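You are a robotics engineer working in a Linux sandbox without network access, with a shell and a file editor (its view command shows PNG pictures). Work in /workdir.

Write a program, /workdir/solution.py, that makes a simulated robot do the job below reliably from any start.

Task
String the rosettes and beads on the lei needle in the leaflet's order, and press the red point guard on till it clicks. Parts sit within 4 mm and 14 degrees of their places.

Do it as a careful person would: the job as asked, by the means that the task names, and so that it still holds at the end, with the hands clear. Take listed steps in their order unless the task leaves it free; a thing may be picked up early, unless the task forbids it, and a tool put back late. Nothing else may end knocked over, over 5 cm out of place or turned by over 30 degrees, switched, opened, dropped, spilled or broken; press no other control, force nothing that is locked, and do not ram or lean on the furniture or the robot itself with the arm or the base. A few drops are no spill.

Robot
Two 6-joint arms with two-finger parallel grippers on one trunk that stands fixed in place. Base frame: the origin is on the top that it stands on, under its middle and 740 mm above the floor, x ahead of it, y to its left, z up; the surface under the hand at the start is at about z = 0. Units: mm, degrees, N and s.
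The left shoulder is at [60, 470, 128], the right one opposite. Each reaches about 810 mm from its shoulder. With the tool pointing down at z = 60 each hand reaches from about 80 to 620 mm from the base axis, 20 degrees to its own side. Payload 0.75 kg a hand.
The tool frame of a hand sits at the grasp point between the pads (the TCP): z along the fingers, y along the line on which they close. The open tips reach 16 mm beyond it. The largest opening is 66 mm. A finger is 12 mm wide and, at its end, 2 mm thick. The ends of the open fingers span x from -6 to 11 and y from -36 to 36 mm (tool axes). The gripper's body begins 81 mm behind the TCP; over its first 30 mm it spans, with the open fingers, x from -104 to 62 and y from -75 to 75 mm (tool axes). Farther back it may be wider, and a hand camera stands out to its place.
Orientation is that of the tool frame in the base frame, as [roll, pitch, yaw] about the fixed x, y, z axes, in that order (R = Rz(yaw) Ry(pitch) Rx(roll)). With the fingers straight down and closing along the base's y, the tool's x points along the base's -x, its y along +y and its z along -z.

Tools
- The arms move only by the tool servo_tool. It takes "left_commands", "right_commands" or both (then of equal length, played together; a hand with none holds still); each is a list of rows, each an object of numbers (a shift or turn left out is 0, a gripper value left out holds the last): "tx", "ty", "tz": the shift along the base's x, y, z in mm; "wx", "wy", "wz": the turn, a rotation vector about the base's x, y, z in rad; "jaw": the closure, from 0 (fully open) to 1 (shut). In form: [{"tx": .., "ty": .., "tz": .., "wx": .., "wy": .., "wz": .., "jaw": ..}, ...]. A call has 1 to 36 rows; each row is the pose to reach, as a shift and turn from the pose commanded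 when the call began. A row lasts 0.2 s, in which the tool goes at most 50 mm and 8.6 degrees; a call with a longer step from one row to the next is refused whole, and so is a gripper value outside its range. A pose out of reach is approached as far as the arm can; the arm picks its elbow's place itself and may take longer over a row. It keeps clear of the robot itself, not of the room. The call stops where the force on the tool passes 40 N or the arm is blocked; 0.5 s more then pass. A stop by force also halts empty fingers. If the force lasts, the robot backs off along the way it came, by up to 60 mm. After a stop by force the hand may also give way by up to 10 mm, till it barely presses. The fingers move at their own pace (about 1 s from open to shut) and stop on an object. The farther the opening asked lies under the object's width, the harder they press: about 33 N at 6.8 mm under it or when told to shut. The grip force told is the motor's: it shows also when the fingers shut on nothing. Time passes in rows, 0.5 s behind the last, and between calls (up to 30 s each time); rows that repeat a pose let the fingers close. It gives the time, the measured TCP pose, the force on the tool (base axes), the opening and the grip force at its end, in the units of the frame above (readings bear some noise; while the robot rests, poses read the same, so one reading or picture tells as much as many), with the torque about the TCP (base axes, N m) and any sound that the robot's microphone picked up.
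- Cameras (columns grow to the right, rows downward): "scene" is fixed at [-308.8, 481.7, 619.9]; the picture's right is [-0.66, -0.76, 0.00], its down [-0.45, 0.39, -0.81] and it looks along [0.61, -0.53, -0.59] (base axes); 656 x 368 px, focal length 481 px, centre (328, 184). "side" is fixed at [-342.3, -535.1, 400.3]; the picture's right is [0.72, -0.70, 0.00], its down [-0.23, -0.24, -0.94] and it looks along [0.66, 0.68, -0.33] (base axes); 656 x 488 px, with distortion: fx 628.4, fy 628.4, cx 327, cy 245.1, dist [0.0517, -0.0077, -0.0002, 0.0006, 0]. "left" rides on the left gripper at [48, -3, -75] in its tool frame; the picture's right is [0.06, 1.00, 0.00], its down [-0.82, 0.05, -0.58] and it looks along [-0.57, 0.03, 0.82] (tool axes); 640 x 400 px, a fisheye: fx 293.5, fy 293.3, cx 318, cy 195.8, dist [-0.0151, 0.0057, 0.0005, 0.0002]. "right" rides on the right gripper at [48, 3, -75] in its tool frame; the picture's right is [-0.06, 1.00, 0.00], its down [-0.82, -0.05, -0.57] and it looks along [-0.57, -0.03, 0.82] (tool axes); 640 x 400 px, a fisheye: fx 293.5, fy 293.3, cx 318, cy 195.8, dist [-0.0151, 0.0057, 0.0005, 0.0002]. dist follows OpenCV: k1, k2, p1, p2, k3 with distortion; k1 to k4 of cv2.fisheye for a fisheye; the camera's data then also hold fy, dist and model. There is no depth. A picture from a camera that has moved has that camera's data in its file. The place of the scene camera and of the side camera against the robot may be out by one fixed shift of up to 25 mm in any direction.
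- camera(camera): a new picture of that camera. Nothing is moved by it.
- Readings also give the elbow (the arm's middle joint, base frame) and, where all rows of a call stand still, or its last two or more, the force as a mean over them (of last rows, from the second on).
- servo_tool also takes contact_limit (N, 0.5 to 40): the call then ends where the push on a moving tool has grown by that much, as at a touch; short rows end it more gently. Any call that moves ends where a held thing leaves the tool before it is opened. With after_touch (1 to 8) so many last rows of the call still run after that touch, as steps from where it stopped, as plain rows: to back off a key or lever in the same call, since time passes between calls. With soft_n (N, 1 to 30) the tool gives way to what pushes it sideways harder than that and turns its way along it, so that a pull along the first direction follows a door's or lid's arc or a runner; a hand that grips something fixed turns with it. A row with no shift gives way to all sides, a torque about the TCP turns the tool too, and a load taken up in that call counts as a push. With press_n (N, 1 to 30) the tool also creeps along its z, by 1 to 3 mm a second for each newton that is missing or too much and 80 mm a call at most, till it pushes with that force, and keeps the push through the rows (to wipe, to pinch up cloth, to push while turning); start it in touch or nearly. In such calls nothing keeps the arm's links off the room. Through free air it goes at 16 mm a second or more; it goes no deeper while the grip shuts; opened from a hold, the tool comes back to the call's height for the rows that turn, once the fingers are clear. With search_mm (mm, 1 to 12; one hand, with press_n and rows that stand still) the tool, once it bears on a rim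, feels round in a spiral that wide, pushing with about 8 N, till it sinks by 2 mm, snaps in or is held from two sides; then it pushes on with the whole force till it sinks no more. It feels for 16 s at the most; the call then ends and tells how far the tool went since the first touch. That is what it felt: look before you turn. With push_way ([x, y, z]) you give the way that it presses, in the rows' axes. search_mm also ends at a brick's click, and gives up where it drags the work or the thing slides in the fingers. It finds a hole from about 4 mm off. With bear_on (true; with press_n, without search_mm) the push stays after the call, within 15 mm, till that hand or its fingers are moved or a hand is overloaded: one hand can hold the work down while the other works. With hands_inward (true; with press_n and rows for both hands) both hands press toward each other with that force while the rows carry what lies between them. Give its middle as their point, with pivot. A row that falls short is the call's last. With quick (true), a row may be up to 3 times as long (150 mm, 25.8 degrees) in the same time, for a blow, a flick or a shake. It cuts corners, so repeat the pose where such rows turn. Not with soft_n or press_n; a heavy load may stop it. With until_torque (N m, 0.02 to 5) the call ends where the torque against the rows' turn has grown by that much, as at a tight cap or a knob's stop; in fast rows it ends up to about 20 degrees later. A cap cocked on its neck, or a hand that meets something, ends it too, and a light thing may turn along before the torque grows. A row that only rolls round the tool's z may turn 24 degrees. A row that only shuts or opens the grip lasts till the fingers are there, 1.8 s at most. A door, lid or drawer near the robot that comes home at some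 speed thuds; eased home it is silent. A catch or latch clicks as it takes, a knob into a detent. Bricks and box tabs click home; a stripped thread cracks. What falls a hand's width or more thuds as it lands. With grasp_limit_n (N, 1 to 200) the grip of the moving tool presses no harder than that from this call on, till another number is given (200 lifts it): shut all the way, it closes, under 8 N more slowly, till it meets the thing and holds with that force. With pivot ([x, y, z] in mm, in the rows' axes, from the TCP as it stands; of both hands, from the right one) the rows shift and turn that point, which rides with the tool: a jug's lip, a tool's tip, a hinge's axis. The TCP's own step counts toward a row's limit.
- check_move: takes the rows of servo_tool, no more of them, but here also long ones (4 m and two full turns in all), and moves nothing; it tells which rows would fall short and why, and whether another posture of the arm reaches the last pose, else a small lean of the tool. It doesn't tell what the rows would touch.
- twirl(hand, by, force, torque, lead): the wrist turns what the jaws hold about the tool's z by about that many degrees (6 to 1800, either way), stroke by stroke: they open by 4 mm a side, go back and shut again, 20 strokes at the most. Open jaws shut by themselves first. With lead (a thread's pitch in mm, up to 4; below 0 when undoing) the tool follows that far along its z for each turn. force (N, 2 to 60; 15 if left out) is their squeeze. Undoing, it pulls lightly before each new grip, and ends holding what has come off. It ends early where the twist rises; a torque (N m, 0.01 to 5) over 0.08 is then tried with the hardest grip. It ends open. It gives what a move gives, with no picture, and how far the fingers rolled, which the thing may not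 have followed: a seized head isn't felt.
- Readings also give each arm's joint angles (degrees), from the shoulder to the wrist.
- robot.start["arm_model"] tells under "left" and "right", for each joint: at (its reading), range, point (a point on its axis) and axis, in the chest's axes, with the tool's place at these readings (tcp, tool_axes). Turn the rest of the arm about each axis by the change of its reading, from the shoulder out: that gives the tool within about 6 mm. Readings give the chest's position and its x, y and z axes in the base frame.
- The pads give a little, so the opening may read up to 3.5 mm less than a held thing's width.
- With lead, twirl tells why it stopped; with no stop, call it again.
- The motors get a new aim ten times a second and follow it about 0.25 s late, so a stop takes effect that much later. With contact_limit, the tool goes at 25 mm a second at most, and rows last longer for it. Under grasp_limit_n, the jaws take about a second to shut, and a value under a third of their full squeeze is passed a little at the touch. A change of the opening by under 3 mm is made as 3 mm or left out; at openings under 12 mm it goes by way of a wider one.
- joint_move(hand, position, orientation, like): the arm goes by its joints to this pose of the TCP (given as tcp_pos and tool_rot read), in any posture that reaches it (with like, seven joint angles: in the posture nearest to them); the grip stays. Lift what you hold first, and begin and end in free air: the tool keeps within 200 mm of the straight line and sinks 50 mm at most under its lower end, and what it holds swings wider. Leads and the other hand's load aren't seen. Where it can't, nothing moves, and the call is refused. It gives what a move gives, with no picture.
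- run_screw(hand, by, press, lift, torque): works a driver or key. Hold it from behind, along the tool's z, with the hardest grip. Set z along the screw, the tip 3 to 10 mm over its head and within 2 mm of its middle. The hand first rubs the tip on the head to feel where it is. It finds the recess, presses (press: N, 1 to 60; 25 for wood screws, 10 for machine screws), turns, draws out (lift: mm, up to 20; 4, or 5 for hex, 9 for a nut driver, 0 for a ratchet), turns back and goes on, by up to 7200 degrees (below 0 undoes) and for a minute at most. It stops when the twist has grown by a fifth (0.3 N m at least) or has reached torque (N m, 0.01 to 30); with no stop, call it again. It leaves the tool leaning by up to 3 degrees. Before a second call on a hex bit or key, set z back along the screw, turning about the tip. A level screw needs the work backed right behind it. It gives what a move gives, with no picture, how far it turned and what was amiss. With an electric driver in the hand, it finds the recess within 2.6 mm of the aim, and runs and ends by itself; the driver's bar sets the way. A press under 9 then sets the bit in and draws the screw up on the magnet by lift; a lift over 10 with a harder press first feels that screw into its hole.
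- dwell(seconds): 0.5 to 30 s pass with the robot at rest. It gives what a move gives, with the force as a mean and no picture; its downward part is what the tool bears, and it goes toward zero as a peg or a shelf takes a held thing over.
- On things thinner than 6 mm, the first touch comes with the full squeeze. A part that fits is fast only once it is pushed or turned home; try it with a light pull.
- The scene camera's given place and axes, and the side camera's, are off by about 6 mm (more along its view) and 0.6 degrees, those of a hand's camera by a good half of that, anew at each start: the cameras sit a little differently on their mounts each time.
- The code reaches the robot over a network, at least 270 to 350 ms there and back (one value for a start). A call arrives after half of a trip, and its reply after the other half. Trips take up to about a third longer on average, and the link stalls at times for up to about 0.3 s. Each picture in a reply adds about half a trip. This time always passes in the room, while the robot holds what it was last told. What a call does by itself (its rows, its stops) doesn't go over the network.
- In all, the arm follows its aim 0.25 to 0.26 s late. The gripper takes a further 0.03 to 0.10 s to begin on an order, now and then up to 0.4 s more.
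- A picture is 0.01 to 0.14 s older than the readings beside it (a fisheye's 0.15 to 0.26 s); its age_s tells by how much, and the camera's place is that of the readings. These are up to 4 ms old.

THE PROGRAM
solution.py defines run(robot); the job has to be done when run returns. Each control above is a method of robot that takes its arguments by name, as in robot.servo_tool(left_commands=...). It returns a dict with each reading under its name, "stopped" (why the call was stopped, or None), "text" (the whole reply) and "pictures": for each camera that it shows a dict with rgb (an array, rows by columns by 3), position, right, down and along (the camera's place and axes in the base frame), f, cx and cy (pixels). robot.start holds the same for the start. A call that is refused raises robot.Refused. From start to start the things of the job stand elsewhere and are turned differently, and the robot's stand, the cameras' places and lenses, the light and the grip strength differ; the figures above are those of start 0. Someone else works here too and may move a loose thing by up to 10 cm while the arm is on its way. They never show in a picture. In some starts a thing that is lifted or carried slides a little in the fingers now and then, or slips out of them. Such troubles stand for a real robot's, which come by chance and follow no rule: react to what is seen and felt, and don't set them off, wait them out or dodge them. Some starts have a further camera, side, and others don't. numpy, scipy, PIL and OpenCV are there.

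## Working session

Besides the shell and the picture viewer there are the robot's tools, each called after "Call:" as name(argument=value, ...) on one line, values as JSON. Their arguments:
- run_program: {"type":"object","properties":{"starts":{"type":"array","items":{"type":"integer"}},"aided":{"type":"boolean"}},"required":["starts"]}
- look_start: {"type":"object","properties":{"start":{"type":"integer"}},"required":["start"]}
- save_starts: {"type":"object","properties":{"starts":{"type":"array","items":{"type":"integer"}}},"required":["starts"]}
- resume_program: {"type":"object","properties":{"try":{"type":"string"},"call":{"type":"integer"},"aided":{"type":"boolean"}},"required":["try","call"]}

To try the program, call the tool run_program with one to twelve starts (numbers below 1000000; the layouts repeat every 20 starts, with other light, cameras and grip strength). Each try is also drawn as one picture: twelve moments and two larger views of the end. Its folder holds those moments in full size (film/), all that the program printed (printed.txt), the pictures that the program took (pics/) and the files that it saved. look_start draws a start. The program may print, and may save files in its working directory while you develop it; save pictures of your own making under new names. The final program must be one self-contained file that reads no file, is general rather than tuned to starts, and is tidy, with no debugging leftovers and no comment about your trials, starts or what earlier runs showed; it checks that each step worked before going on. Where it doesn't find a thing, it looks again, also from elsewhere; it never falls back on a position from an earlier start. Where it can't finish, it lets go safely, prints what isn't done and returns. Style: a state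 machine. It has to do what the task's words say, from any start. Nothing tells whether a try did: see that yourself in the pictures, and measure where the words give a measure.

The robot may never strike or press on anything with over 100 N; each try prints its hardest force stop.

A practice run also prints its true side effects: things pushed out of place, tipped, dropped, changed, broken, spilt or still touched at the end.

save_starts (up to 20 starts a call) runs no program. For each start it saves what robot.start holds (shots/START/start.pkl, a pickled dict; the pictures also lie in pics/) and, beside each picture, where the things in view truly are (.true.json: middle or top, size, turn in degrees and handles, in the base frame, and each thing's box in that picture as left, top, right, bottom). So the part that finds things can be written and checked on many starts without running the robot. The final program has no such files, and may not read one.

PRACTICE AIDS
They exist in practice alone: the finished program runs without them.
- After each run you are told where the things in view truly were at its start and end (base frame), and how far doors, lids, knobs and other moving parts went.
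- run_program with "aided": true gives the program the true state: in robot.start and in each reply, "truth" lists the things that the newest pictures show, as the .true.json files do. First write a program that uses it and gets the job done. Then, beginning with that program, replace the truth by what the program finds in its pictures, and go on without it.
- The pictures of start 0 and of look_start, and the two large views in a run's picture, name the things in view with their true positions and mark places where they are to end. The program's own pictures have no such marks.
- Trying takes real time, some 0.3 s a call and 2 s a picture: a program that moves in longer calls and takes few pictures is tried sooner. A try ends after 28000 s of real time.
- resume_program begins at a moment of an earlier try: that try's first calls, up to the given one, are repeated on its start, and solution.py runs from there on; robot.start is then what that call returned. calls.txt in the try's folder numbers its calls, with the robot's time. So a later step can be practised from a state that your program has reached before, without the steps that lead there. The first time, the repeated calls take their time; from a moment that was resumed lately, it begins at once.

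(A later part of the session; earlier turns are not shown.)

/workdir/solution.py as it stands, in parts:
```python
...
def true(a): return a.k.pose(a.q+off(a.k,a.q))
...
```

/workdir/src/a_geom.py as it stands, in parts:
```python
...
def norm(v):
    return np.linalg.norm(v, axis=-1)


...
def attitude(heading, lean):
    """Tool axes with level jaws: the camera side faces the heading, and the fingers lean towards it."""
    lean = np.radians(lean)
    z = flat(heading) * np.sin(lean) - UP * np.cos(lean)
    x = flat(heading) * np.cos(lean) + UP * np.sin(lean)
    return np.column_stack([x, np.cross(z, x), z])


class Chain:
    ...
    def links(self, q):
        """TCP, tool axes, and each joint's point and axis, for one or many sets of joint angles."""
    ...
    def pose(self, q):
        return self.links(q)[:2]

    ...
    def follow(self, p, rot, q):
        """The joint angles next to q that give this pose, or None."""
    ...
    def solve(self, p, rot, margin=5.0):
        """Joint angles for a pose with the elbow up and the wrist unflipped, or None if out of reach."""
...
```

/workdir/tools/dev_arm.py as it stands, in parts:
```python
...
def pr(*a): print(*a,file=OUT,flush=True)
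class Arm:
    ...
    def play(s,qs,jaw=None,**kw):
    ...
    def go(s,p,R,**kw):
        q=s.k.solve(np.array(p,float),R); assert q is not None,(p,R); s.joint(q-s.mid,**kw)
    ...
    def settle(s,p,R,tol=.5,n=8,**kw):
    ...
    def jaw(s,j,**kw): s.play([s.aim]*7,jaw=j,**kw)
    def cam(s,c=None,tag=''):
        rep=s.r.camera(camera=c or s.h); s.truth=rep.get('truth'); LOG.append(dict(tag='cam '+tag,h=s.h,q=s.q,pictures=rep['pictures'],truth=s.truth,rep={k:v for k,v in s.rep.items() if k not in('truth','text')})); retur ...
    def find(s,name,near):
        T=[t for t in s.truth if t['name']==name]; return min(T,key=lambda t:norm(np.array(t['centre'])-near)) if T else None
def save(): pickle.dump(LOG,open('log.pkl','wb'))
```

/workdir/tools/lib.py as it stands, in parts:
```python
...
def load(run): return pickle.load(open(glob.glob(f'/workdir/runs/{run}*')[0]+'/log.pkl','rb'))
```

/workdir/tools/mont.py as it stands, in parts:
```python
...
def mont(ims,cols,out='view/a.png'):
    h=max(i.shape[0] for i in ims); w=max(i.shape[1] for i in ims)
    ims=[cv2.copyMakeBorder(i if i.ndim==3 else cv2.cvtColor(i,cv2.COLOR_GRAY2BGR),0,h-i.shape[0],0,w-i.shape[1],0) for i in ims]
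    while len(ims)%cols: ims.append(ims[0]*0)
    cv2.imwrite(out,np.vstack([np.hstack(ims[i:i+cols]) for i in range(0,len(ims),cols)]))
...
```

```bash
cd /workdir; cat solution.py; cat tools/lib.py; cat tools/mont.py; cat tools/probe_base.py
```

```text
import sys; sys.path.insert(0,'/workdir/tools')
from dev_arm import *
X=np.array([0.27,0.75,-0.22,-1.15,1.1,2.25]); G=np.array([0,0.56,0.37,-0.5,-1.48,-0.24])
def off(k,q):
    p,R,P,A=k.links(q); c=p-R[:,2]*110; return np.radians(X+G*np.cross(A,c-P)[:,2]/300)
def true(a): return a.k.pose(a.q+off(a.k,a.q))
def read(a,p,R):
    q=a.k.solve(p,R); return a.k.pose(q-off(a.k,q))
def shift(a,d,n=1,**kw):
    p,R=a.k.pose(a.aim); a.play([a.k.follow(p+np.array(d)*(i+1)/n,R,a.aim) for i in range(n)],**kw)
def creep(a,p,tol=.5,n=10,**kw):
    for i in range(n):
        e=p-true(a)[0]
        if norm(e[:2])<tol and abs(e[2])<2*tol: break
        shift(a,e*(1 if norm(e)>2 else .8),int(norm(e)/5)+1,**kw)
    pr('   creep',i,p-true(a)[0])
def run(robot):
    L=Arm(robot,'left'); Rr=Arm(robot,'right')
    Rr.go([280,-330,300],attitude(180,0))
    R=attitude(-85,30)
    L.go([230,200,270],attitude(180,0)); L.go([230,150,270],R)
    for name,c,g,w,dx in (('green bead',[313,82,16],[-1,0,12.6],18,0),('blue rosette',[270,175,21],[0,0,9],48,1.5),('purple bead',[137,-42,16],[-1,0,12.6],18,2.2),('pink rosette',[180,175,21],[0,0,9],48,3.)):
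        c=np.array(c,float); g=np.array(g); Rp=attitude(-85 if c[1]>0 else -140,30); p=c-Rp@g
        L.go(*read(L,np.r_[p[:2],260],Rp),jaw=max(0,1-(w+16)/66)); L.go(*read(L,p+[0,0,30],Rp)); L.settle(*read(L,p+[0,0,20],Rp),tol=1.5,n=3); L.cam()
        creep(L,p+[0,0,6],1.); creep(L,p,.6); L.cam()
        L.jaw(1,grasp_limit_n=12); pr(name,'grip',L.w,L.rep['left_gripper_force'],L.F); L.cam(); pr(L.find(name,c)); g=true(L)[1].T@(c-true(L)[0]); g[1]=0; pr('g',g)
        shift(L,[0,0,30],4); L.go(*read(L,np.r_[p[:2],260],Rp)); L.cam()
        tip=np.array(L.find('needle stand',0)['centre'])+[dx,0,94]; p=tip-R@g
        L.go(*read(L,p+[0,0,40],R)); L.settle(*read(L,p+[0,0,25],R),tol=1.5,n=3); L.cam()
        creep(L,tip+[0,0,12]-true(L)[1]@g,.4); L.cam(); pr(L.find(name,tip))
        for i in range(10):
            shift(L,[0,0,-3]); pr(i,true(L)[0]+true(L)[1]@g-tip,L.F)
            if i in(3,9): L.cam(); pr('   ',[(L.find(n,tip)['centre'],L.find(n,tip)['tilt']) for n in(name,'needle stand')])
        L.cam('side')
        L.jaw(max(0,1-(w+16)/66)); pr([l for l in L.rep['text'].split('\n') if not l.startswith(('left_','right_','chest'))]); L.cam(); pr('   ',[(L.find(n,tip)['centre'],L.find(n,tip)['tilt']) for n in(name,'needle stand')])
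        shift(L,[0,0,70],4)
    save()
import numpy as np, pickle, glob, cv2, sys
from scipy.spatial.transform import Rotation as Rot
np.set_printoptions(suppress=True,linewidth=200,precision=3)
def rot(r): return Rot.from_euler('xyz',r,degrees=True).as_matrix()
def rv(w): return Rot.from_rotvec(w).as_matrix()
def vr(R): return Rot.from_matrix(R).as_rotvec()
J=[0,1,3,4,5,6]
class Kin:
    def __init__(s,start,h):
        m=start['arm_model'][h]; c=np.array(start['chest position'])
        s.q0=np.radians(m['at'])[J]; s.pt=np.array(m['point'])[J]+c; s.ax=np.array(m['axis'])[J]; s.ax/=np.linalg.norm(s.ax,axis=1)[:,None]
        s.p0=np.array(m['tcp'])+c; u,_,v=np.linalg.svd(np.array(m['tool_axes']).T); s.R0=u@v
    def fk(s,q,jac=False):
        R=np.eye(3); t=np.zeros(3); A=[];P=[]
        for i in range(6):
            a=R@s.ax[i]; p=R@s.pt[i]+t; A.append(a);P.append(p)
            Q=rv(a*(q[i]-s.q0[i])); R=Q@R; t=Q@(t-p)+p
        p=R@s.p0+t; R=R@s.R0
        if jac: return p,R,np.array([np.r_[np.cross(a,p-b),a] for a,b in zip(A,P)]).T
        return p,R
    def ik(s,p,R,q):
        q=np.array(q,float)
        for _ in range(30):
            a,B,Jm=s.fk(q,True); e=np.r_[p-a,vr(R@B.T)]; d=np.linalg.solve(Jm,e); q+=d*min(1,.3/max(abs(d).max(),1e-9))
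            if abs(d).max()<1e-8: break
        return q
def project(c,P):
    M=np.array([c['right'],c['down'],c['along']]); X=(np.asarray(P,float)-c['position'])@M.T
    return proj_cam(c,X)
def proj_cam(c,X):
    if c.get('model')=='fisheye':
        r=np.hypot(X[...,0],X[...,1])+1e-12; th=np.arctan2(r,X[...,2]); k=c['dist']; t2=th*th
        d=th*(1+t2*(k[0]+t2*(k[1]+t2*(k[2]+t2*k[3]))))/r
        return np.stack([c['f']*X[...,0]*d+c['cx'],c['fy']*X[...,1]*d+c['cy']],-1)
    x=X[...,0]/X[...,2]; y=X[...,1]/X[...,2]
    if 'dist' in c:
        k1,k2,p1,p2,k3=c['dist']; r2=x*x+y*y; g=1+r2*(k1+r2*(k2+r2*k3))
        x,y=x*g+2*p1*x*y+p2*(r2+2*x*x),y*g+p1*(r2+2*y*y)+2*p2*x*y
    return np.stack([c['f']*x+c['cx'],c.get('fy',c['f'])*y+c['cy']],-1)
def rays_cam(c,uv):
    uv=np.asarray(uv,float); x=(uv[...,0]-c['cx'])/c['f']; y=(uv[...,1]-c['cy'])/c['fy']
    d=np.hypot(x,y)+1e-12; th=d.copy(); k=c['dist']
    for _ in range(8):
        t2=th*th; th=d/(1+t2*(k[0]+t2*(k[1]+t2*(k[2]+t2*k[3]))))
    s=np.sin(th)/d
    return np.stack([x*s,y*s,np.cos(th)],-1)
def load(run): return pickle.load(open(glob.glob(f'/workdir/runs/{run}*')[0]+'/log.pkl','rb'))
import sys,cv2,numpy as np,glob,os
def mont(ims,cols,out='view/a.png'):
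    h=max(i.shape[0] for i in ims); w=max(i.shape[1] for i in ims)
    ims=[cv2.copyMakeBorder(i if i.ndim==3 else cv2.cvtColor(i,cv2.COLOR_GRAY2BGR),0,h-i.shape[0],0,w-i.shape[1],0) for i in ims]
    while len(ims)%cols: ims.append(ims[0]*0)
    cv2.imwrite(out,np.vstack([np.hstack(ims[i:i+cols]) for i in range(0,len(ims),cols)]))
if __name__=='__main__':
    # mont.py run cols scale [crop x0,y0,x1,y1|-] idx...
    run=glob.glob(f'runs/{sys.argv[1]}*')[0]; cols=int(sys.argv[2]); sc=float(sys.argv[3]); crop=sys.argv[4]
    fs=sorted(glob.glob(run+'/pics/*.png'),key=lambda f:(int(os.path.basename(f).split('_')[0]),f))
    ims=[]
    for i in sys.argv[5:]:
        f=fs[int(i)]; im=cv2.imread(f)
        if crop!='-':
            x0,y0,x1,y1=map(int,crop.split(',')); im=im[y0:y1,x0:x1]
        im=cv2.resize(im,None,fx=sc,fy=sc,interpolation=cv2.INTER_CUBIC if sc>1 else cv2.INTER_AREA)
        cv2.putText(im,i+' '+os.path.basename(f),(5,15),0,.5,(0,0,255),1); ims.append(im)
    mont(ims,cols)
import numpy as np, pickle, time, os
from scipy.spatial.transform import Rotation as Rot
LOG=[]; VERB=False
def rot(r): return Rot.from_euler('xyz',r,degrees=True).as_matrix()
DOWN=np.diag([-1.,1,-1])
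def Rz(a): return Rot.from_euler('z',a,degrees=True).as_matrix()
def Ry(a): return Rot.from_euler('y',a,degrees=True).as_matrix()
def Rx(a): return Rot.from_euler('x',a,degrees=True).as_matrix()
class P:
    def __init__(s,robot):
        s.r=robot; s.last=robot.start; s.cmd={}
        for h in('left','right'):
            s.cmd[h]=(np.array(robot.start[h+'_tcp_pos']),rot(robot.start[h+'_tool_rot']))
        s.log('start',robot.start)
    def log(s,tag,rep):
        d={k:v for k,v in rep.items() if k!='text'}
        d['tag']=tag; d['cmd']=dict(s.cmd); LOG.append(d)
    def pose(s,h): return np.array(s.last[h+'_tcp_pos']),rot(s.last[h+'_tool_rot'])
    def go(s,h,p,R,jaw=None,step=35,hold=1,**kw):
        p0,R0=s.cmd[h]; p=np.array(p,float)
        d=p-p0; w=Rot.from_matrix(R@R0.T).as_rotvec()
        n=int(max(1,np.ceil(np.linalg.norm(d)/step),np.ceil(np.degrees(np.linalg.norm(w))/7)))
        rows=[]
        for i in list(range(1,n+1))+[n]*hold:
            a=i/n
            row=dict(zip(('tx','ty','tz','wx','wy','wz'),[float(x) for x in np.r_[d*a,w*a]]))
            if jaw is not None: row['jaw']=jaw
            rows.append(row)
        rep=s.r.servo_tool(**{h+'_commands':rows},**kw)
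        s.cmd[h]=(p,R); s.last=rep; s.log('go '+h,rep)
        q,Q=s.pose(h)
        if VERB: print(h,rep["time_s"],"cmd",p.round(1),"err",(q-p).round(1),"F",rep[h+"_force"],"w",rep[h+"_grip_width"],rep["stopped"])
        return rep
    def cam(s,c,tag=''):
        rep=s.r.camera(camera=c); 
        d=dict(s.last); d.pop('truth',None); d.update(rep); s.log('cam '+c+' '+tag,d); return rep
    def save(s): pickle.dump(LOG,open('log.pkl','wb'))
```

```bash
cd /workdir; ls start0/pics shots/3 shots/3/pics runs/009_start0 runs/009_start0/pics; cat shots/0/pics/*scene*.true.json | head -c 2500; python3 - <<'E'
import sys; sys.path.insert(0,'tools')
from mont import *
mont([cv2.imread(f'shots/0/pics/{f}') for f in sorted(os.listdir('shots/0/pics')) if f.endswith('png')],2)
E
```

```text
runs/009_start0:
calls.txt
film
film.png
log.pkl
out.txt
pics
printed.txt
solution.py

runs/009_start0/pics:
000_left.json
000_left.png
000_right.json
000_right.png
000_scene.json
000_scene.png
000_side.json
000_side.png
011_left.json
011_left.png
015_left.json
015_left.png
018_left.json
018_left.png
022_left.json
022_left.png
028_left.json
028_left.png
041_left.json
041_left.png
046_left.json
046_left.png
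054_left.json
054_left.png
056_side.json
056_side.png
058_left.json
058_left.png
067_left.json
067_left.png
083_left.json
083_left.png
086_left.json
086_left.png
090_left.json
090_left.png
096_left.json
096_left.png
109_left.json
109_left.png
114_left.json
114_left.png
122_left.json
122_left.png
123_side.json
123_side.png
126_left.json
126_left.png
134_left.json
134_left.png
158_left.json
158_left.png
161_left.json
161_left.png
164_left.json
164_left.png
170_left.json
170_left.png
179_left.json
179_left.png
184_left.json
184_left.png
192_left.json
192_left.png
193_side.json
193_side.png
195_left.json
195_left.png
202_left.json
202_left.png
217_left.json
217_left.png
219_left.json
219_left.png
223_left.json
223_left.png
228_left.json
228_left.png
240_left.json
240_left.png
245_left.json
245_left.png
252_left.json
252_left.png
253_side.json
253_side.png
256_left.json
256_left.png

shots/3:
pics
start.pkl

shots/3/pics:
000_left.json
000_left.png
000_left.true.json
000_right.json
000_right.png
000_right.true.json
000_scene.json
000_scene.png
000_scene.true.json
000_side.json
000_side.png
000_side.true.json

start0/pics:
000_left.json
000_left.png
000_right.json
000_right.png
000_scene.json
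000_scene.png
000_side.json
000_side.png
{"time_s": 0.0, "things": [{"name": "large black bead", "centre": [265.0, -276.0, 20.0], "size": [27.0, 27.0, 22.0], "yaw": 78.0, "tilt": 0, "foot_top_z": [9.0, 31.0], "box": [403, 147, 415, 159]}, {"name": "blue rosette", "centre": [180.0, 335.0, 21.0], "size": [48.0, 48.0, 8.0], "yaw": -90.0, "tilt": 0, "foot_top_z": [17.0, 25.0], "box": [168, 303, 201, 331]}, {"name": "purple bead", "centre": [137.0, -42.0, 16.0], "size": [18.0, 18.0, 14.0], "yaw": 47.0, "tilt": 0, "foot_top_z": [9.0, 23.0], "box": [373, 221, 383, 230]}, {"name": "pink rosette", "centre": [180.0, 175.0, 21.0], "size": [48.0, 48.0, 8.0], "yaw": -90.0, "tilt": 0, "foot_top_z": [17.0, 25.0], "box": [256, 255, 285, 278]}, {"name": "green bead", "centre": [181.0, -295.0, 7.0], "size": [18.0, 18.0, 14.0], "yaw": 61.0, "tilt": 0, "foot_top_z": [0.0, 14.0], "box": [439, 166, 447, 174]}, {"name": "white rosette", "centre": [180.0, 255.0, 21.0], "size": [48.0, 48.0, 8.0], "yaw": -90.0, "tilt": 0, "foot_top_z": [17.0, 25.0], "box": [215, 278, 245, 303]}, {"name": "large black bead", "centre": [312.0, -226.0, 20.0], "size": [27.0, 27.0, 22.0], "yaw": -68.0, "tilt": 0, "foot_top_z": [9.0, 31.0], "box": [373, 147, 385, 158]}, {"name": "pink rosette", "centre": [270.0, 255.0, 21.0], "size": [48.0, 48.0, 8.0], "yaw": -90.0, "tilt": 0, "foot_top_z": [17.0, 25.0], "box": [188, 249, 216, 271]}, {"name": "purple bead", "centre": [386.0, 50.0, 7.0], "size": [18.0, 18.0, 14.0], "yaw": 171.0, "tilt": 0, "foot_top_z": [0.0, 14.0], "box": [258, 185, 267, 193]}, {"name": "white rosette", "centre": [270.0, 335.0, 21.0], "size": [48.0, 48.0, 8.0], "yaw": -90.0, "tilt": 0, "foot_top_z": [17.0, 25.0], "box": [142, 271, 174, 295]}, {"name": "green bead", "centre": [313.0, 82.0, 16.0], "size":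 [18.0, 18.0, 14.0], "yaw": -11.0, "tilt": 0, "foot_top_z": [9.0, 23.0], "box": [265, 204, 274, 213]}, {"name": "blue rosette", "centre": [270.0, 175.0, 21.0], "size": [48.0, 48.0, 8.0], "yaw": -90.0, "tilt": 0, "foot_top_z": [17.0, 25.0], "box": [228, 229, 255, 249]}, {"name": "point guard", "centre": [319.0, 134.0, 16.0], "size": [14.0, 14.0, 21.0], "yaw": 54.0, "tilt": 90, "foot_top_z": [9.0, 23.0], "box": [240, 215, 252, 222]}, {"name": "lei needle board", "centre": [245.0, 50.0, 12.0], "size": [660.0, 260.0, 23.0], "yaw": -90.0, "tilt": 0, "foot_top_z": [0.0, 23.0], "box": [109, 139, 452, 368]}, {"name": "needle stand", "centre": [210.0, 50.0, 103.0], "size": [110.0, 110.0, 188.0], "yaw": -90.0, "tilt": 0, "foot_top_z": [9.0
```

View /workdir/view/a.png

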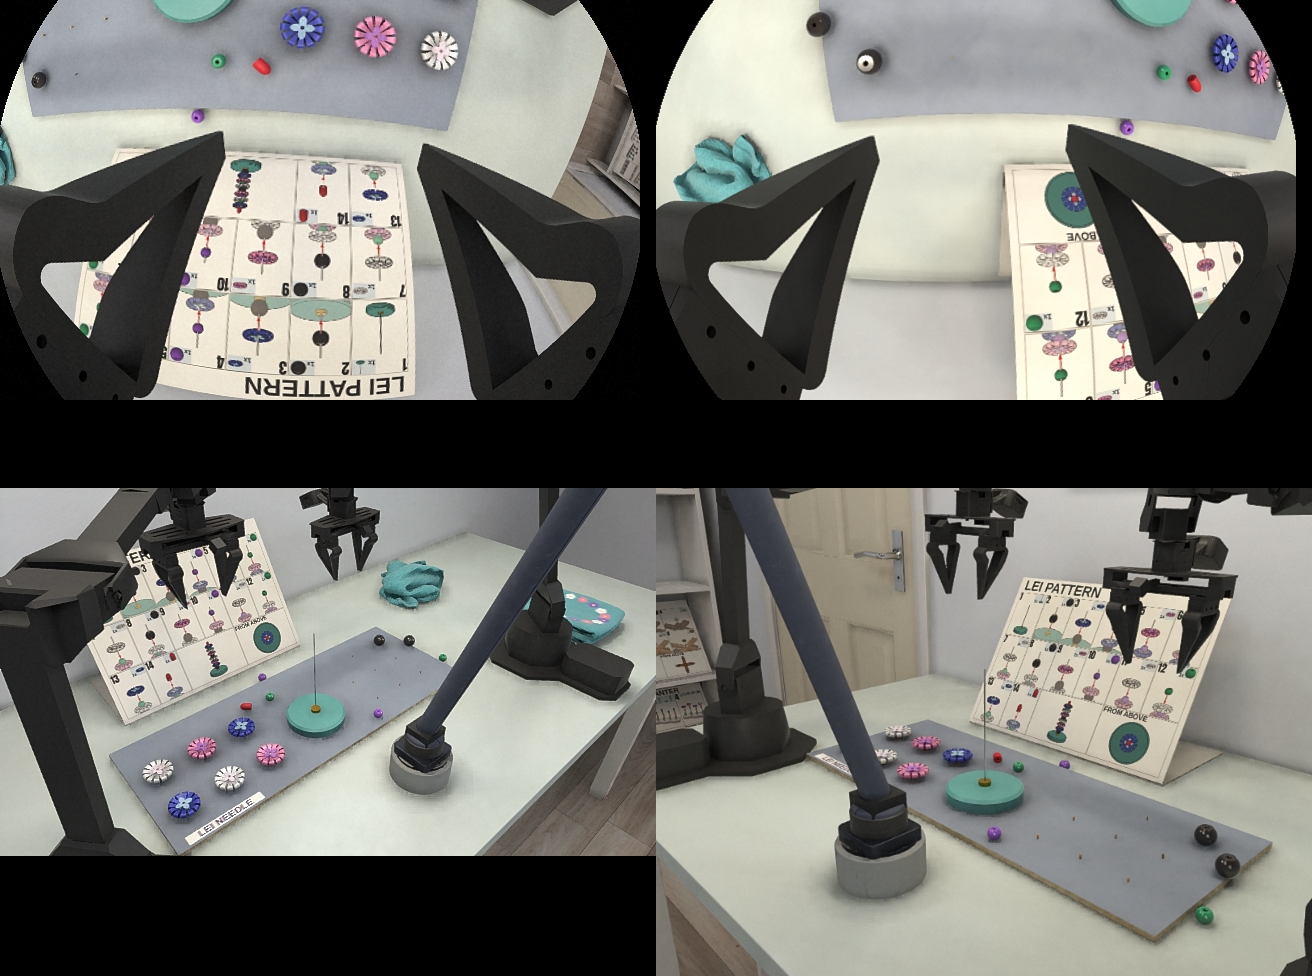

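```bash
cd /workdir; python3 tools/mont.py 009 3 0.8 - 4 5 6 8 9 10 14 15 16 18 19 20; cat runs/009_start0/out.txt | cut -c1-200 | head -70
```

```text
   creep 2 [-0.59  0.37 -0.25]
   creep 1 [-0.3  -0.28  0.56]
green bead grip 16.6 9.9 [ 0.4 -0.3  4.6]
{'name': 'green bead', 'centre': [315.0, 82.0, 16.0], 'size': [18.0, 18.0, 14.0], 'yaw': -11.0, 'tilt': 0, 'foot_top_z': [9.0, 23.0]}
g [-0.82  0.   11.66]
   creep 9 [ 0.49 -0.09 -0.18]
{'name': 'green bead', 'centre': [212.0, 49.0, 209.0], 'size': [18.0, 18.0, 14.0], 'yaw': -11.0, 'tilt': 0, 'foot_top_z': [202.0, 216.0]}
0 [ 0.18 -0.71 12.62] [-1.3 -0.2  0.4]
1 [ 0.56 -1.98 12.95] [-0.2 -0.9  2. ]
2 [ 0.95 -2.11 10.15] [-0.4 -0.8  0.6]
3 [ 1.04 -2.77  7.66] [-0.5 -0.1  2.1]
    [([214.0, 46.0, 204.0], 1), ([210.0, 50.0, 103.0], 0)]
4 [ 1.21 -3.87  7.19] [ 0.2 -0.1  4.2]
5 [ 1.58 -4.89  5.51] [ 0.9 -2.3  4.7]
6 [ 2.13 -5.66  3.52] [ 1.  -2.6  4.6]
7 [ 1.93 -5.92  0.93] [ 2.  -3.1  3.9]
8 [ 2.09 -4.98 -3.81] [ 1.7 -3.6  3.1]
9 [ 1.21 -4.24 -8.54] [ 1.4 -3.6  2. ]
    [([214.0, 43.0, 190.0], 90), ([210.0, 50.0, 103.0], 0)]
  !! None {'heard': 'thud'}
['time_s: 63.6', "left joints allow a turn about the tool's z of: [320.0, -20.0]", 'heard: thud']
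    [([215.0, 32.0, 38.0], 98), ([210.0, 50.0, 103.0], 0)]
   creep 9 [-2.26  0.51 -1.14]
   creep 2 [0.47 0.17 0.3 ]
blue rosette grip 33.1 9.4 [ 0.  -0.2  2.7]
{'name': 'blue rosette', 'centre': [270.0, 175.0, 21.0], 'size': [48.0, 48.0, 8.0], 'yaw': -91.0, 'tilt': 0, 'foot_top_z': [17.0, 25.0]}
g [1.37 0.   7.82]
   creep 9 [-0.5  -0.42  1.89]
{'name': 'blue rosette', 'centre': [215.0, 50.0, 206.0], 'size': [48.0, 48.0, 8.0], 'yaw': -94.0, 'tilt': 1, 'foot_top_z': [201.0, 211.0]}
0 [0.62 0.62 8.78] [ 0.7 -2.7  0.8]
1 [1.09 0.35 7.49] [ 0.6 -2.4  1. ]
2 [1.47 0.42 5.99] [ 0.2 -2.2  0.2]
3 [ 1.66 -0.48  5.32] [ 0.7 -0.3  5.4]
    [([216.0, 49.0, 201.0], 1), ([210.0, 50.0, 103.0], 0)]
4 [ 1.74 -0.55  5.33] [0.8 0.1 6.3]
5 [ 1.72 -0.9   5.34] [0.2 2.4 8.8]
6 [ 1.69 -1.25  5.65] [-1.4  1.9  9.3]
7 [ 1.77 -1.5   5.66] [-0.8  3.1 11.8]
8 [ 1.84 -1.61  5.69] [-0.9  3.8 13.6]
9 [ 1.8  -2.49  5.11] [ 0.   3.4 15.2]
    [([216.0, 47.0, 201.0], 2), ([210.0, 50.0, 103.0], 0)]
  !! None {'left hand out of reach, approached as far as the arm can': "row 1 (row 1: the arm can't take that pose from this posture; short by 0.0 mm and 3.0 degrees)"}
['time_s: 134.0', "left hand out of reach, approached as far as the arm can: row 1 (row 1: the arm can't take that pose from this posture; short by 0.0 mm and 3.0 degrees)", "left joints allow a turn 
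    [([271.0, -25.0, 13.0], 0), ([210.0, 50.0, 103.0], 0)]
  !! None {'heard': 'thud'}
  !! None {'the left forearm leant on something, up to 15 N': ''}
  !! None {'the left forearm leant on something, up to 13 N': ''}
  !! None {'the left forearm leant on something, up to 13 N': ''}
  !! None {'the left forearm leant on something, up to 11 N': ''}
  !! None {'the left forearm leant on something, up to 16 N': ''}
  !! None {'the left forearm leant on something, up to 23 N': ''}
  !! None {'the left forearm leant on something, up to 23 N': ''}
  !! stopped in row 3 (left hand): the arm was blocked (forearm on something outside); the commanded pose is now the measured one {'the left forearm leant on something, up to 30 N': '', 'stops so far'
  !! stopped in row 5 (left hand): the arm was blocked; the commanded pose is now the measured one {'the left forearm leant on something, up to 13 N': '', 'stops so far': 2}
  !! None {'the left forearm leant on something, up to 19 N': '', 'stops so far': 2}
  !! stopped in row 4 (left hand): the arm was blocked (forearm on something outside); the commanded pose is now the measured one {'the left forearm leant on something, up to 33 N': '', 'stops so far'
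  !! None {'the left forearm leant on something, up to 16 N': '', 'stops so far': 3}
  !! None {'the left forearm leant on something, up to 33 N': '', 'hardest press of base, trunk or arm so far': '32 N', 'stops so far': 3}
   creep 9 [-0.73 -0.17  4.23]
  !! None {'the left forearm leant on something, up to 10 N': '', 'hardest press of base, trunk or arm so far': '32 N', 'stops so far': 3}
  !! None {'the left forearm leant on something, up to 10 N': '', 'hardest press of base, trunk or arm so far': '32 N', 'stops so far': 3}
  !! None {'the left forearm leant on something, up to 10 N': '', 'hardest press of base, trunk or arm so far': '32 N', 'stops so far': 3}
  !! None {'the left wrist leant on something, up to 11 N': '', 'hardest press of base, trunk or arm so far': '32 N', 'stops so far': 3}
  !! None {'the left wrist leant on something, up to 13 N': '', 'hardest press of base, trunk or arm so far': '32 N', 'stops so far': 3}
  !! None {'the left wrist leant on something, up to 14 N': '', 'hardest press of base, trunk or arm so far': '32 N', 'stops so far': 3}
  !! stopped in row 2 (left hand): the force on the tool passed its limit at 46 N (the readings are from after the stop); the commanded pose is now the measured one {'the left wrist leant on something
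  !! None {'the left forearm leant on something, up to 5 N': '', 'hardest press of base, trunk or arm so far': '32 N', 'stops so far': '4, the hardest at 46 N'}
  !! None {'the left forearm leant on something, up to 9 N': '', 'hardest press of base, trunk or arm so far': '32 N', 'stops so far': '4, the hardest at 46 N'}
  !! stopped in row 4 (left hand): the arm was blocked (forearm on something outside); the commanded pose is now the measured one {'the left forearm leant on something, up to 12 N': '', 'hardest press
   creep 9 [-12.13   2.53 -12.03]
```

View /workdir/view/a.png

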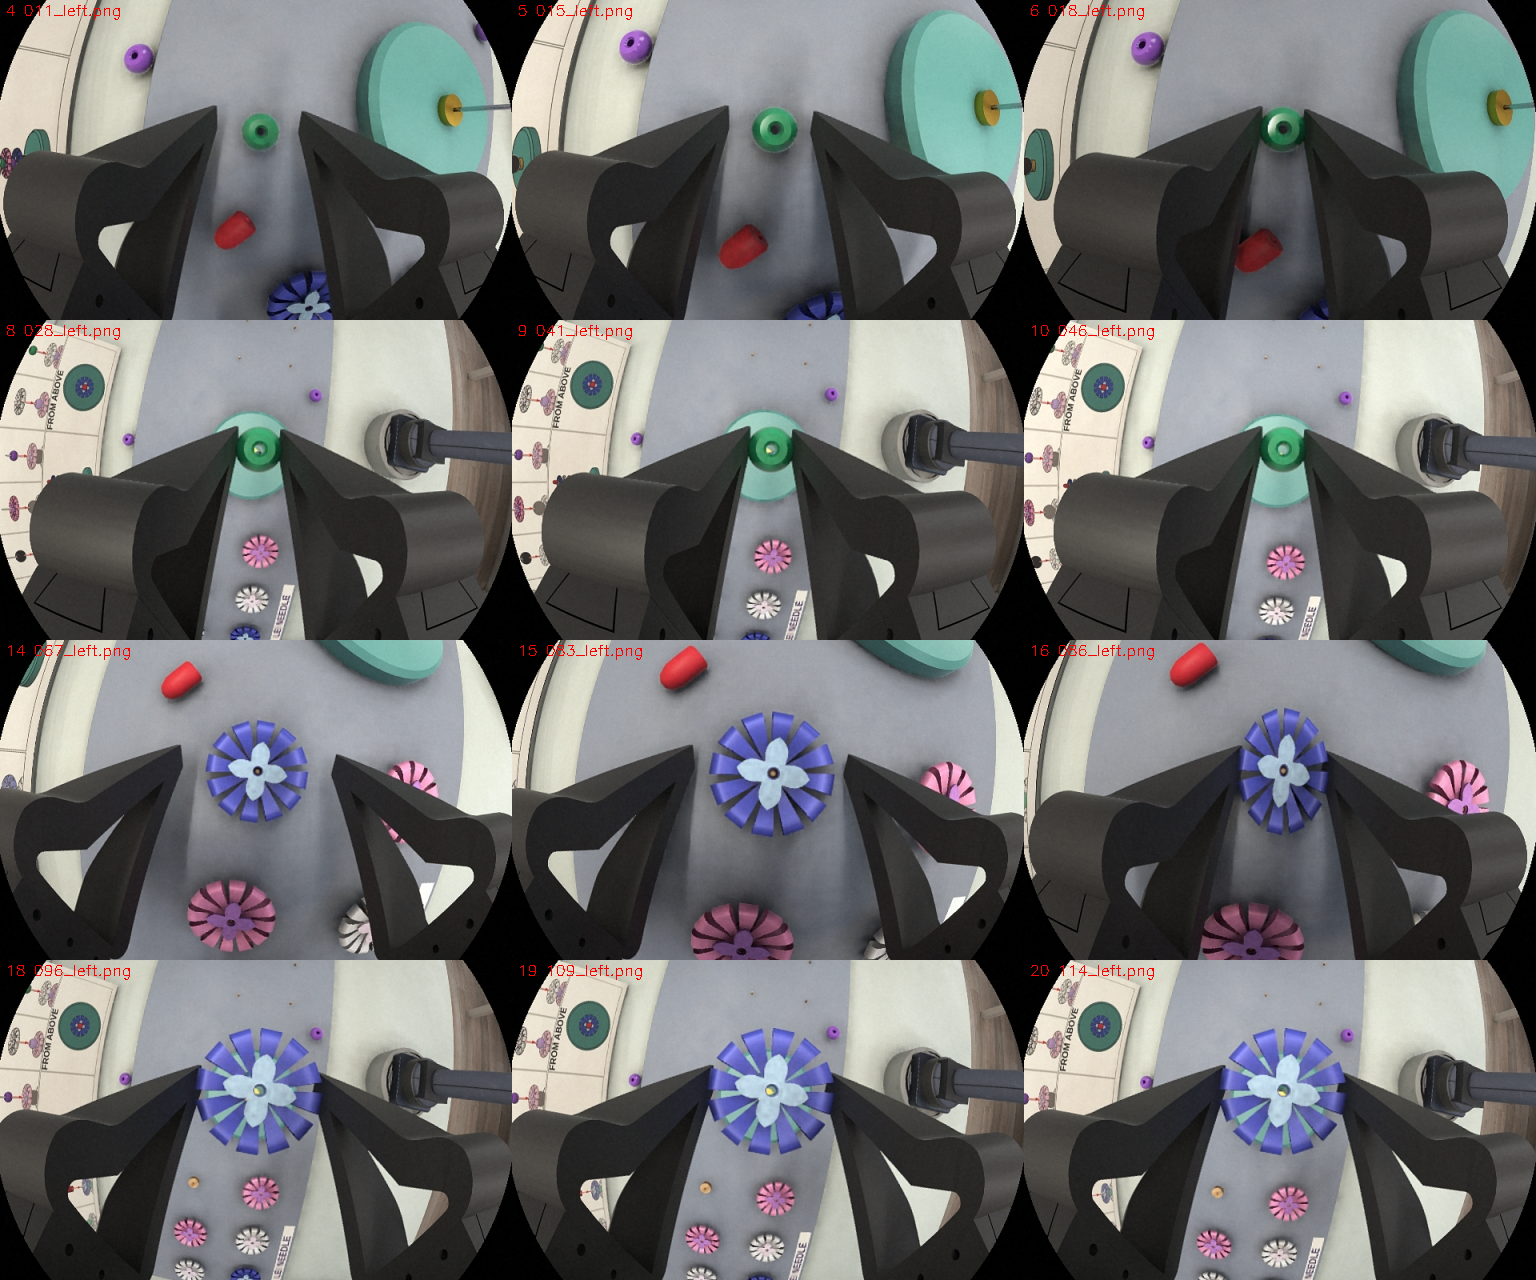

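```bash
cd /workdir; ls runs/009_start0/film; python3 - <<'E'
import sys,json; sys.path.insert(0,'tools')
from mont import *
fs=sorted(glob.glob('runs/009_start0/film/*'))
print([cv2.imread(f).shape for f in fs][:3])
mont([cv2.resize(cv2.imread(f),(640,480)) for f in fs[6:10]],2)
for s in range(20):
    T={}
    for f in glob.glob(f'shots/{s}/pics/*.true.json'):
        for t in json.load(open(f))['things']: T[(t['name'],tuple(t['centre']))]=t
    print(s,[(t['name'][:7],[int(x) for x in t['centre']],int(t['yaw']))+(([int(x) for x in t['size']],) if 'guard' not in t['name'] and 'stand' not in t['name'] else ()) for t in T.values() if not any(k in t['name'] for k in('bead','rosette','board'))])
E
```

```text
00_0s.png
01_18s.png
02_43s.png
03_60s.png
04_78s.png
05_95s.png
06_120s.png
07_144s.png
08_170s.png
09_204s.png
10_256s.png
11_290s.png
[(400, 640, 3), (400, 640, 3), (400, 640, 3)]
0 [('point g', [319, 134, 16], 54), ('needle ', [210, 50, 103], -90), ('lei lea', [532, 117, 133], -90, [420, 193, 265])]
1 [('point g', [343, -98, 16], 85), ('lei lea', [557, -145, 133], -93, [420, 193, 265]), ('needle ', [260, -100, 103], -90)]
2 [('point g', [338, -46, 16], 77), ('lei lea', [512, 97, 133], -94, [420, 193, 265]), ('needle ', [210, 0, 103], -90)]
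3 [('point g', [274, -108, 16], 125), ('lei lea', [519, 52, 133], -90, [420, 193, 265]), ('needle ', [210, 50, 103], -90)]
4 [('point g', [311, -97, 16], 152), ('lei lea', [498, -85, 133], -91, [420, 193, 265]), ('needle ', [210, -50, 103], -90)]
5 [('point g', [291, 38, 16], 32), ('lei lea', [508, -83, 133], -93, [420, 193, 265]), ('needle ', [210, 0, 103], -90)]
6 [('point g', [242, -99, 16], 107), ('lei lea', [524, 101, 133], -89, [420, 193, 265]), ('needle ', [210, 50, 103], -90)]
7 [('point g', [334, -214, 16], 140), ('lei lea', [556, 25, 133], -95, [420, 193, 265]), ('needle ', [260, -50, 103], -90)]
8 [('point g', [328, -250, 16], -88), ('needle ', [260, -50, 103], -90), ('lei lea', [573, 6, 133], -90, [420, 193, 265])]
9 [('point g', [389, -106, 7], -40), ('needle ', [210, 50, 103], -90), ('lei lea', [524, 40, 133], -90, [420, 193, 265])]
10 [('point g', [418, -9, 16], -104), ('needle ', [310, 50, 103], -90), ('lei lea', [618, 20, 133], -94, [420, 193, 265])]
11 [('point g', [333, -33, 16], -177), ('lei lea', [507, 68, 133], -91, [420, 193, 265]), ('needle ', [210, 0, 103], -90)]
12 [('point g', [418, -168, 16], -6), ('needle ', [260, 50, 103], -90), ('lei lea', [561, 138, 133], -95, [420, 193, 265])]
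13 [('point g', [403, -88, 16], -7), ('needle ', [310, -100, 103], -90), ('lei lea', [620, -58, 133], -90, [420, 193, 265])]
14 [('point g', [235, -185, 16], 162), ('lei lea', [462, 106, 133], -85, [420, 193, 265]), ('needle ', [160, 0, 103], -90)]
15 [('point g', [355, -156, 16], -176), ('needle ', [310, 50, 103], -90), ('lei lea', [596, 21, 133], -91, [420, 193, 265])]
16 [('point g', [401, 155, 7], -4), ('lei lea', [513, 13, 133], -91, [420, 193, 265]), ('needle ', [210, 50, 103], -90)]
17 [('point g', [362, -40, 16], 20), ('lei lea', [524, 14, 133], -91, [420, 193, 265]), ('needle ', [210, 0, 103], -90)]
18 [('point g', [271, -129, 16], 149), ('lei lea', [496, -28, 133], -88, [420, 193, 265]), ('needle ', [210, 0, 103], -90)]
19 [('point g', [374, 61, 16], 171), ('lei lea', [516, 4, 133], -93, [420, 193, 265]), ('needle ', [210, 0, 103], -90)]
```

View /workdir/view/a.png

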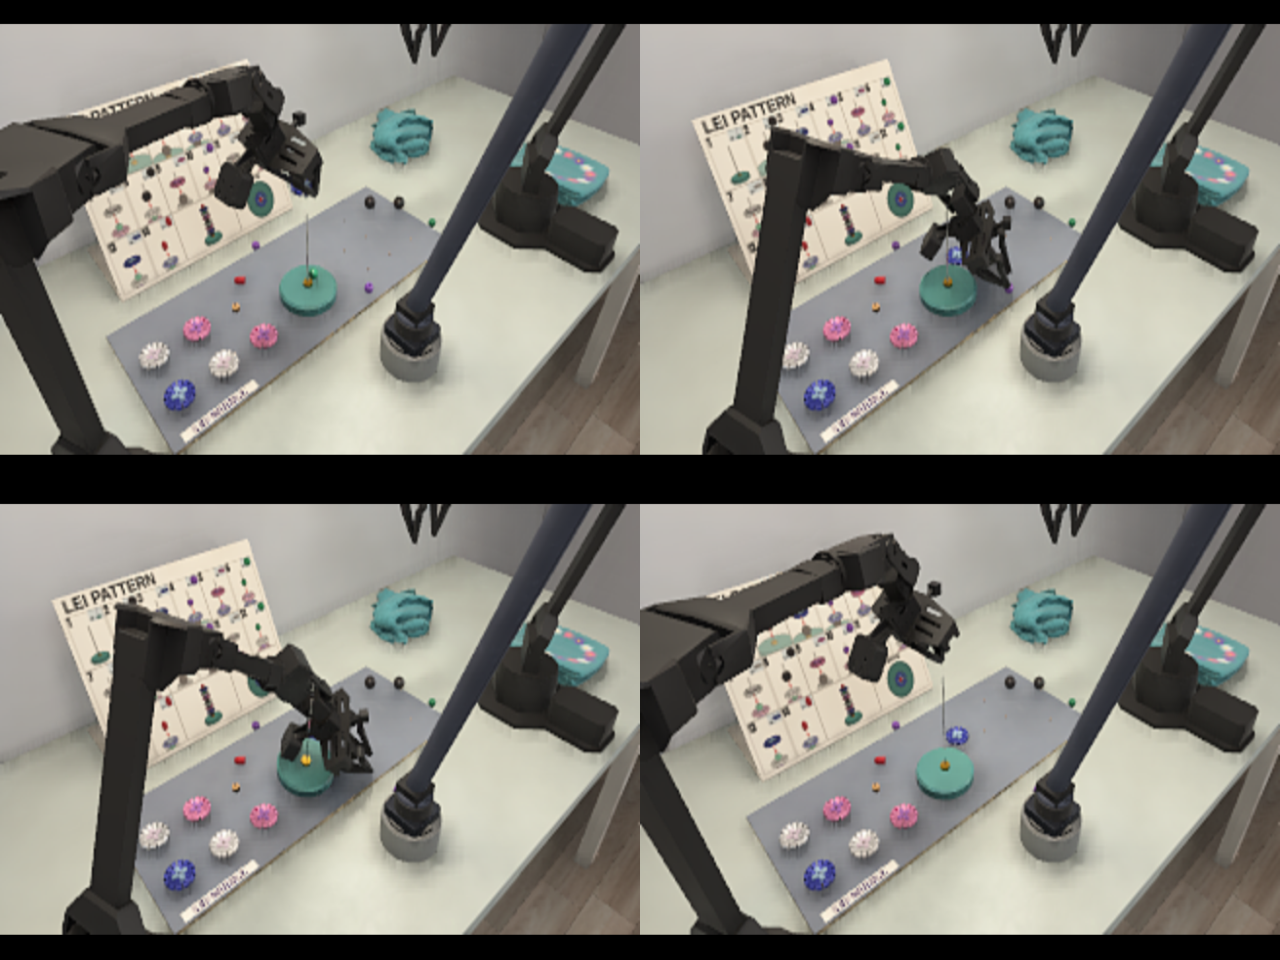

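```bash
cd /workdir; cat > tools/probe2.py <<'E'
import sys; sys.path.insert(0,'/workdir/tools')
from dev_arm import *
X=np.array([0.27,0.75,-0.22,-1.15,1.1,2.25]); G=np.array([0,0.56,0.37,-0.5,-1.48,-0.24])
def off(k,q):
    p,R,P,A=k.links(q); c=p-R[:,2]*110; return np.radians(X+G*np.cross(A,c-P)[:,2]/300)
def true(a): return a.k.pose(a.q+off(a.k,a.q))
def read(a,p,R):
    q=a.k.solve(p,R); return a.k.pose(q-off(a.k,q))
def shift(a,d,n=1,**kw):
    p,R=a.k.pose(a.aim); a.play([a.k.follow(p+np.array(d)*(i+1)/n,R,a.aim) for i in range(n)],**kw)
def creep(a,p,tol=.5,n=10,**kw):
    for i in range(n):
        e=p-true(a)[0]
        if norm(e[:2])<tol and abs(e[2])<2*tol: break
        shift(a,e*(1 if norm(e)>2 else .8),int(norm(e)/5)+1,**kw)
    pr('   creep',i,p-true(a)[0])
def pick(L,name,c,g,w,Rp,force):
    c=np.array(c,float); g=np.array(g,float); p=c-Rp@g-[2,0,0]
    L.go(*read(L,np.r_[p[:2],260],Rp),jaw=max(0,1-(w+16)/66)); L.go(*read(L,p+[0,0,30],Rp)); L.settle(*read(L,p+[0,0,20],Rp),tol=1.5,n=3); L.cam()
    creep(L,p+[0,0,6],1.); creep(L,p,.6); L.cam()
    L.jaw(1,grasp_limit_n=force); pr(name,'grip',L.w,L.rep['left_gripper_force'],L.F); L.cam(); pr(L.find(name,c))
    for i in range(3): shift(L,[0,0,8],2); pr('  w',L.w,L.rep['left_gripper_force'])
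    L.go(*read(L,np.r_[p[:2],260],Rp)); pr('  w',L.w,L.rep['left_gripper_force'])
def held(L,g): p,R=true(L); return p+R@g
def measure(L,name,tip,R,g,h=30):
    gs=[]
    for d in ([-25,20,h],[25,20,h+5],[0,35,h],[0,0,h+10],[3.3,1.4,h],[-1.5,-2.3,h-3]):
        L.go(*read(L,tip+d-R@g,R)); L.cam(); p,Q=true(L); gs.append(Q.T@(np.array(L.find(name,tip)['centre'])-p))
    pr('g',np.mean(gs,0),np.std(gs,0)); return np.mean(gs,0)
def attempt(L,name,tip,R,g,half,depth=10):
    L.go(*read(L,tip+[0,0,half+28]-R@g,R))
    tr=[]
    for i in range(30):
        e=tip-held(L,g); gap=-e[2]-half
        if gap<-depth: break
        dz=-min(5,max(1.5,gap*.4)); z0=held(L,g)[2]
        shift(L,[e[0]*.7,e[1]*.7,dz]); e=held(L,g)-tip; tr.append(np.r_[e[:2],e[2]-half,L.F])
        if len(tr)>4 and gap<2 and tr[-4][2]-tr[-1][2]<1.5: break
    pr(np.array(tr).T.round(1)); L.cam(); pr('   ',[(L.find(n,tip)['centre'],L.find(n,tip)['tilt']) for n in(name,'needle stand')])
    return tr[-1][2]<-depth+1
E
cat > solution.py <<'E'
import sys; sys.path.insert(0,'/workdir/tools')
from probe2 import *
def run(robot):
    L=Arm(robot,'left'); Rr=Arm(robot,'right')
    Rr.go([280,-330,300],attitude(180,0))
    R=attitude(-85,30); tip=np.array([210,50,197.])
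    L.go([230,200,270],attitude(180,0)); L.go([230,150,270],R)
    for name,c,g,w,half,force in (('green bead',[313,82,16],[-1,0,12.6],18,7,200),('blue rosette',[270,175,21],[0,0,9],48,4,12)):
        pick(L,name,c,g,w,R,force); g=measure(L,name,tip,R,np.array(g))
        for d in ([0,0],[1,0],[0,1.5],[-2,0],[2,0],[0,-2.5],[3,0],[0,0]):
            pr('offset',d); ok=attempt(L,name,tip+np.r_[d,0],R,g,half); pr('ok',ok)
            if d!=[0,0] or not ok or 'last' not in dir():
                last=1
                for i in range(5): e=tip+np.r_[d,0]-held(L,g); shift(L,[e[0]*.7,e[1]*.7,4])
        del last
        attempt(L,name,tip,R,g,half,18); L.cam('side')
        L.jaw(max(0,1-(w+16)/66)); L.cam(); pr('   ',[(L.find(n,tip)['centre'],L.find(n,tip)['tilt']) for n in(name,'needle stand')])
        shift(L,[0,0,50],4)
        for d in ([-25,0,30],[25,0,30],[0,25,30],[0,-25,30]): L.go(*read(L,tip+d-R@g,R)); L.cam()
        shift(L,[0,0,40],4)
    save()
E
```

```text
(no output)
```

Call:
run_program(starts=[0], aided=true)

```text
start 0: the program ran to its end; ended at 503 s after 483 calls; force stops 0; side effects: none; picture: runs/010_start0/film.png
truly, at the start (base frame, mm): large black bead middle [265.0, -276.0, 20.0], turned 78.0 degrees; blue rosette middle [180.0, 335.0, 21.0], turned -90.0 degrees; purple bead middle [137.0, -42.0, 16.0], turned 47.0 degrees; pink rosette middle [180.0, 175.0, 21.0], turned -90.0 degrees; green bead middle [181.0, -295.0, 7.0], turned 61.0 degrees; white rosette middle [180.0, 255.0, 21.0], turned -90.0 degrees; large black bead middle [312.0, -226.0, 20.0], turned -68.0 degrees; pink rosette middle [270.0, 255.0, 21.0], turned -90.0 degrees; purple bead middle [386.0, 50.0, 7.0], turned 171.0 degrees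; white rosette middle [270.0, 335.0, 21.0], turned -90.0 degrees; green bead middle [313.0, 82.0, 16.0], turned -11.0 degrees; blue rosette middle [270.0, 175.0, 21.0], turned -90.0 degrees; point guard middle [319.0, 134.0, 16.0], turned 54.0 degrees; lei needle board middle [245.0, 50.0, 12.0], turned -90.0 degrees; needle stand middle [210.0, 50.0, 103.0], turned -90.0 degrees; lei leaflet middle [532.0, 117.0, 133.0], turned -90.0 degrees
truly, at the end (base frame, mm): large black bead middle [265.0, -276.0, 20.0], turned 78.0 degrees; blue rosette middle [180.0, 335.0, 21.0], turned -90.0 degrees; purple bead middle [137.0, -42.0, 16.0], turned 47.0 degrees; pink rosette middle [180.0, 175.0, 21.0], turned -90.0 degrees; green bead middle [181.0, -295.0, 7.0], turned 61.0 degrees; white rosette middle [180.0, 255.0, 21.0], turned -90.0 degrees; large black bead middle [312.0, -226.0, 20.0], turned -68.0 degrees; pink rosette middle [270.0, 255.0, 21.0], turned -90.0 degrees; purple bead middle [386.0, 50.0, 7.0], turned 171.0 degrees; white rosette middle [270.0, 335.0, 21.0], turned -90.0 degrees; green bead middle [210.0, 51.0, 42.0], turned -23.0 degrees; blue rosette middle [209.0, 51.0, 53.0], turned -109.0 degrees; point guard middle [318.0, 135.0, 16.0], turned 140.0 degrees; needle stand middle [209.0, 51.0, 103.0], turned -90.0 degrees; lei needle board middle [245.0, 50.0, 12.0], turned -90.0 degrees; teal t-shirt middle [465.0, -506.0, 28.0], its own corners (two of the hem, then the upper outer ends) [[402.0, -488.0, 2.0], [431.0, -575.0, 2.0], [461.0, -602.0, 1.0], [421.0, -424.0, 1.0]], the middle of its top edge [565.0, -527.0, 2.0], 20% lying open
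```

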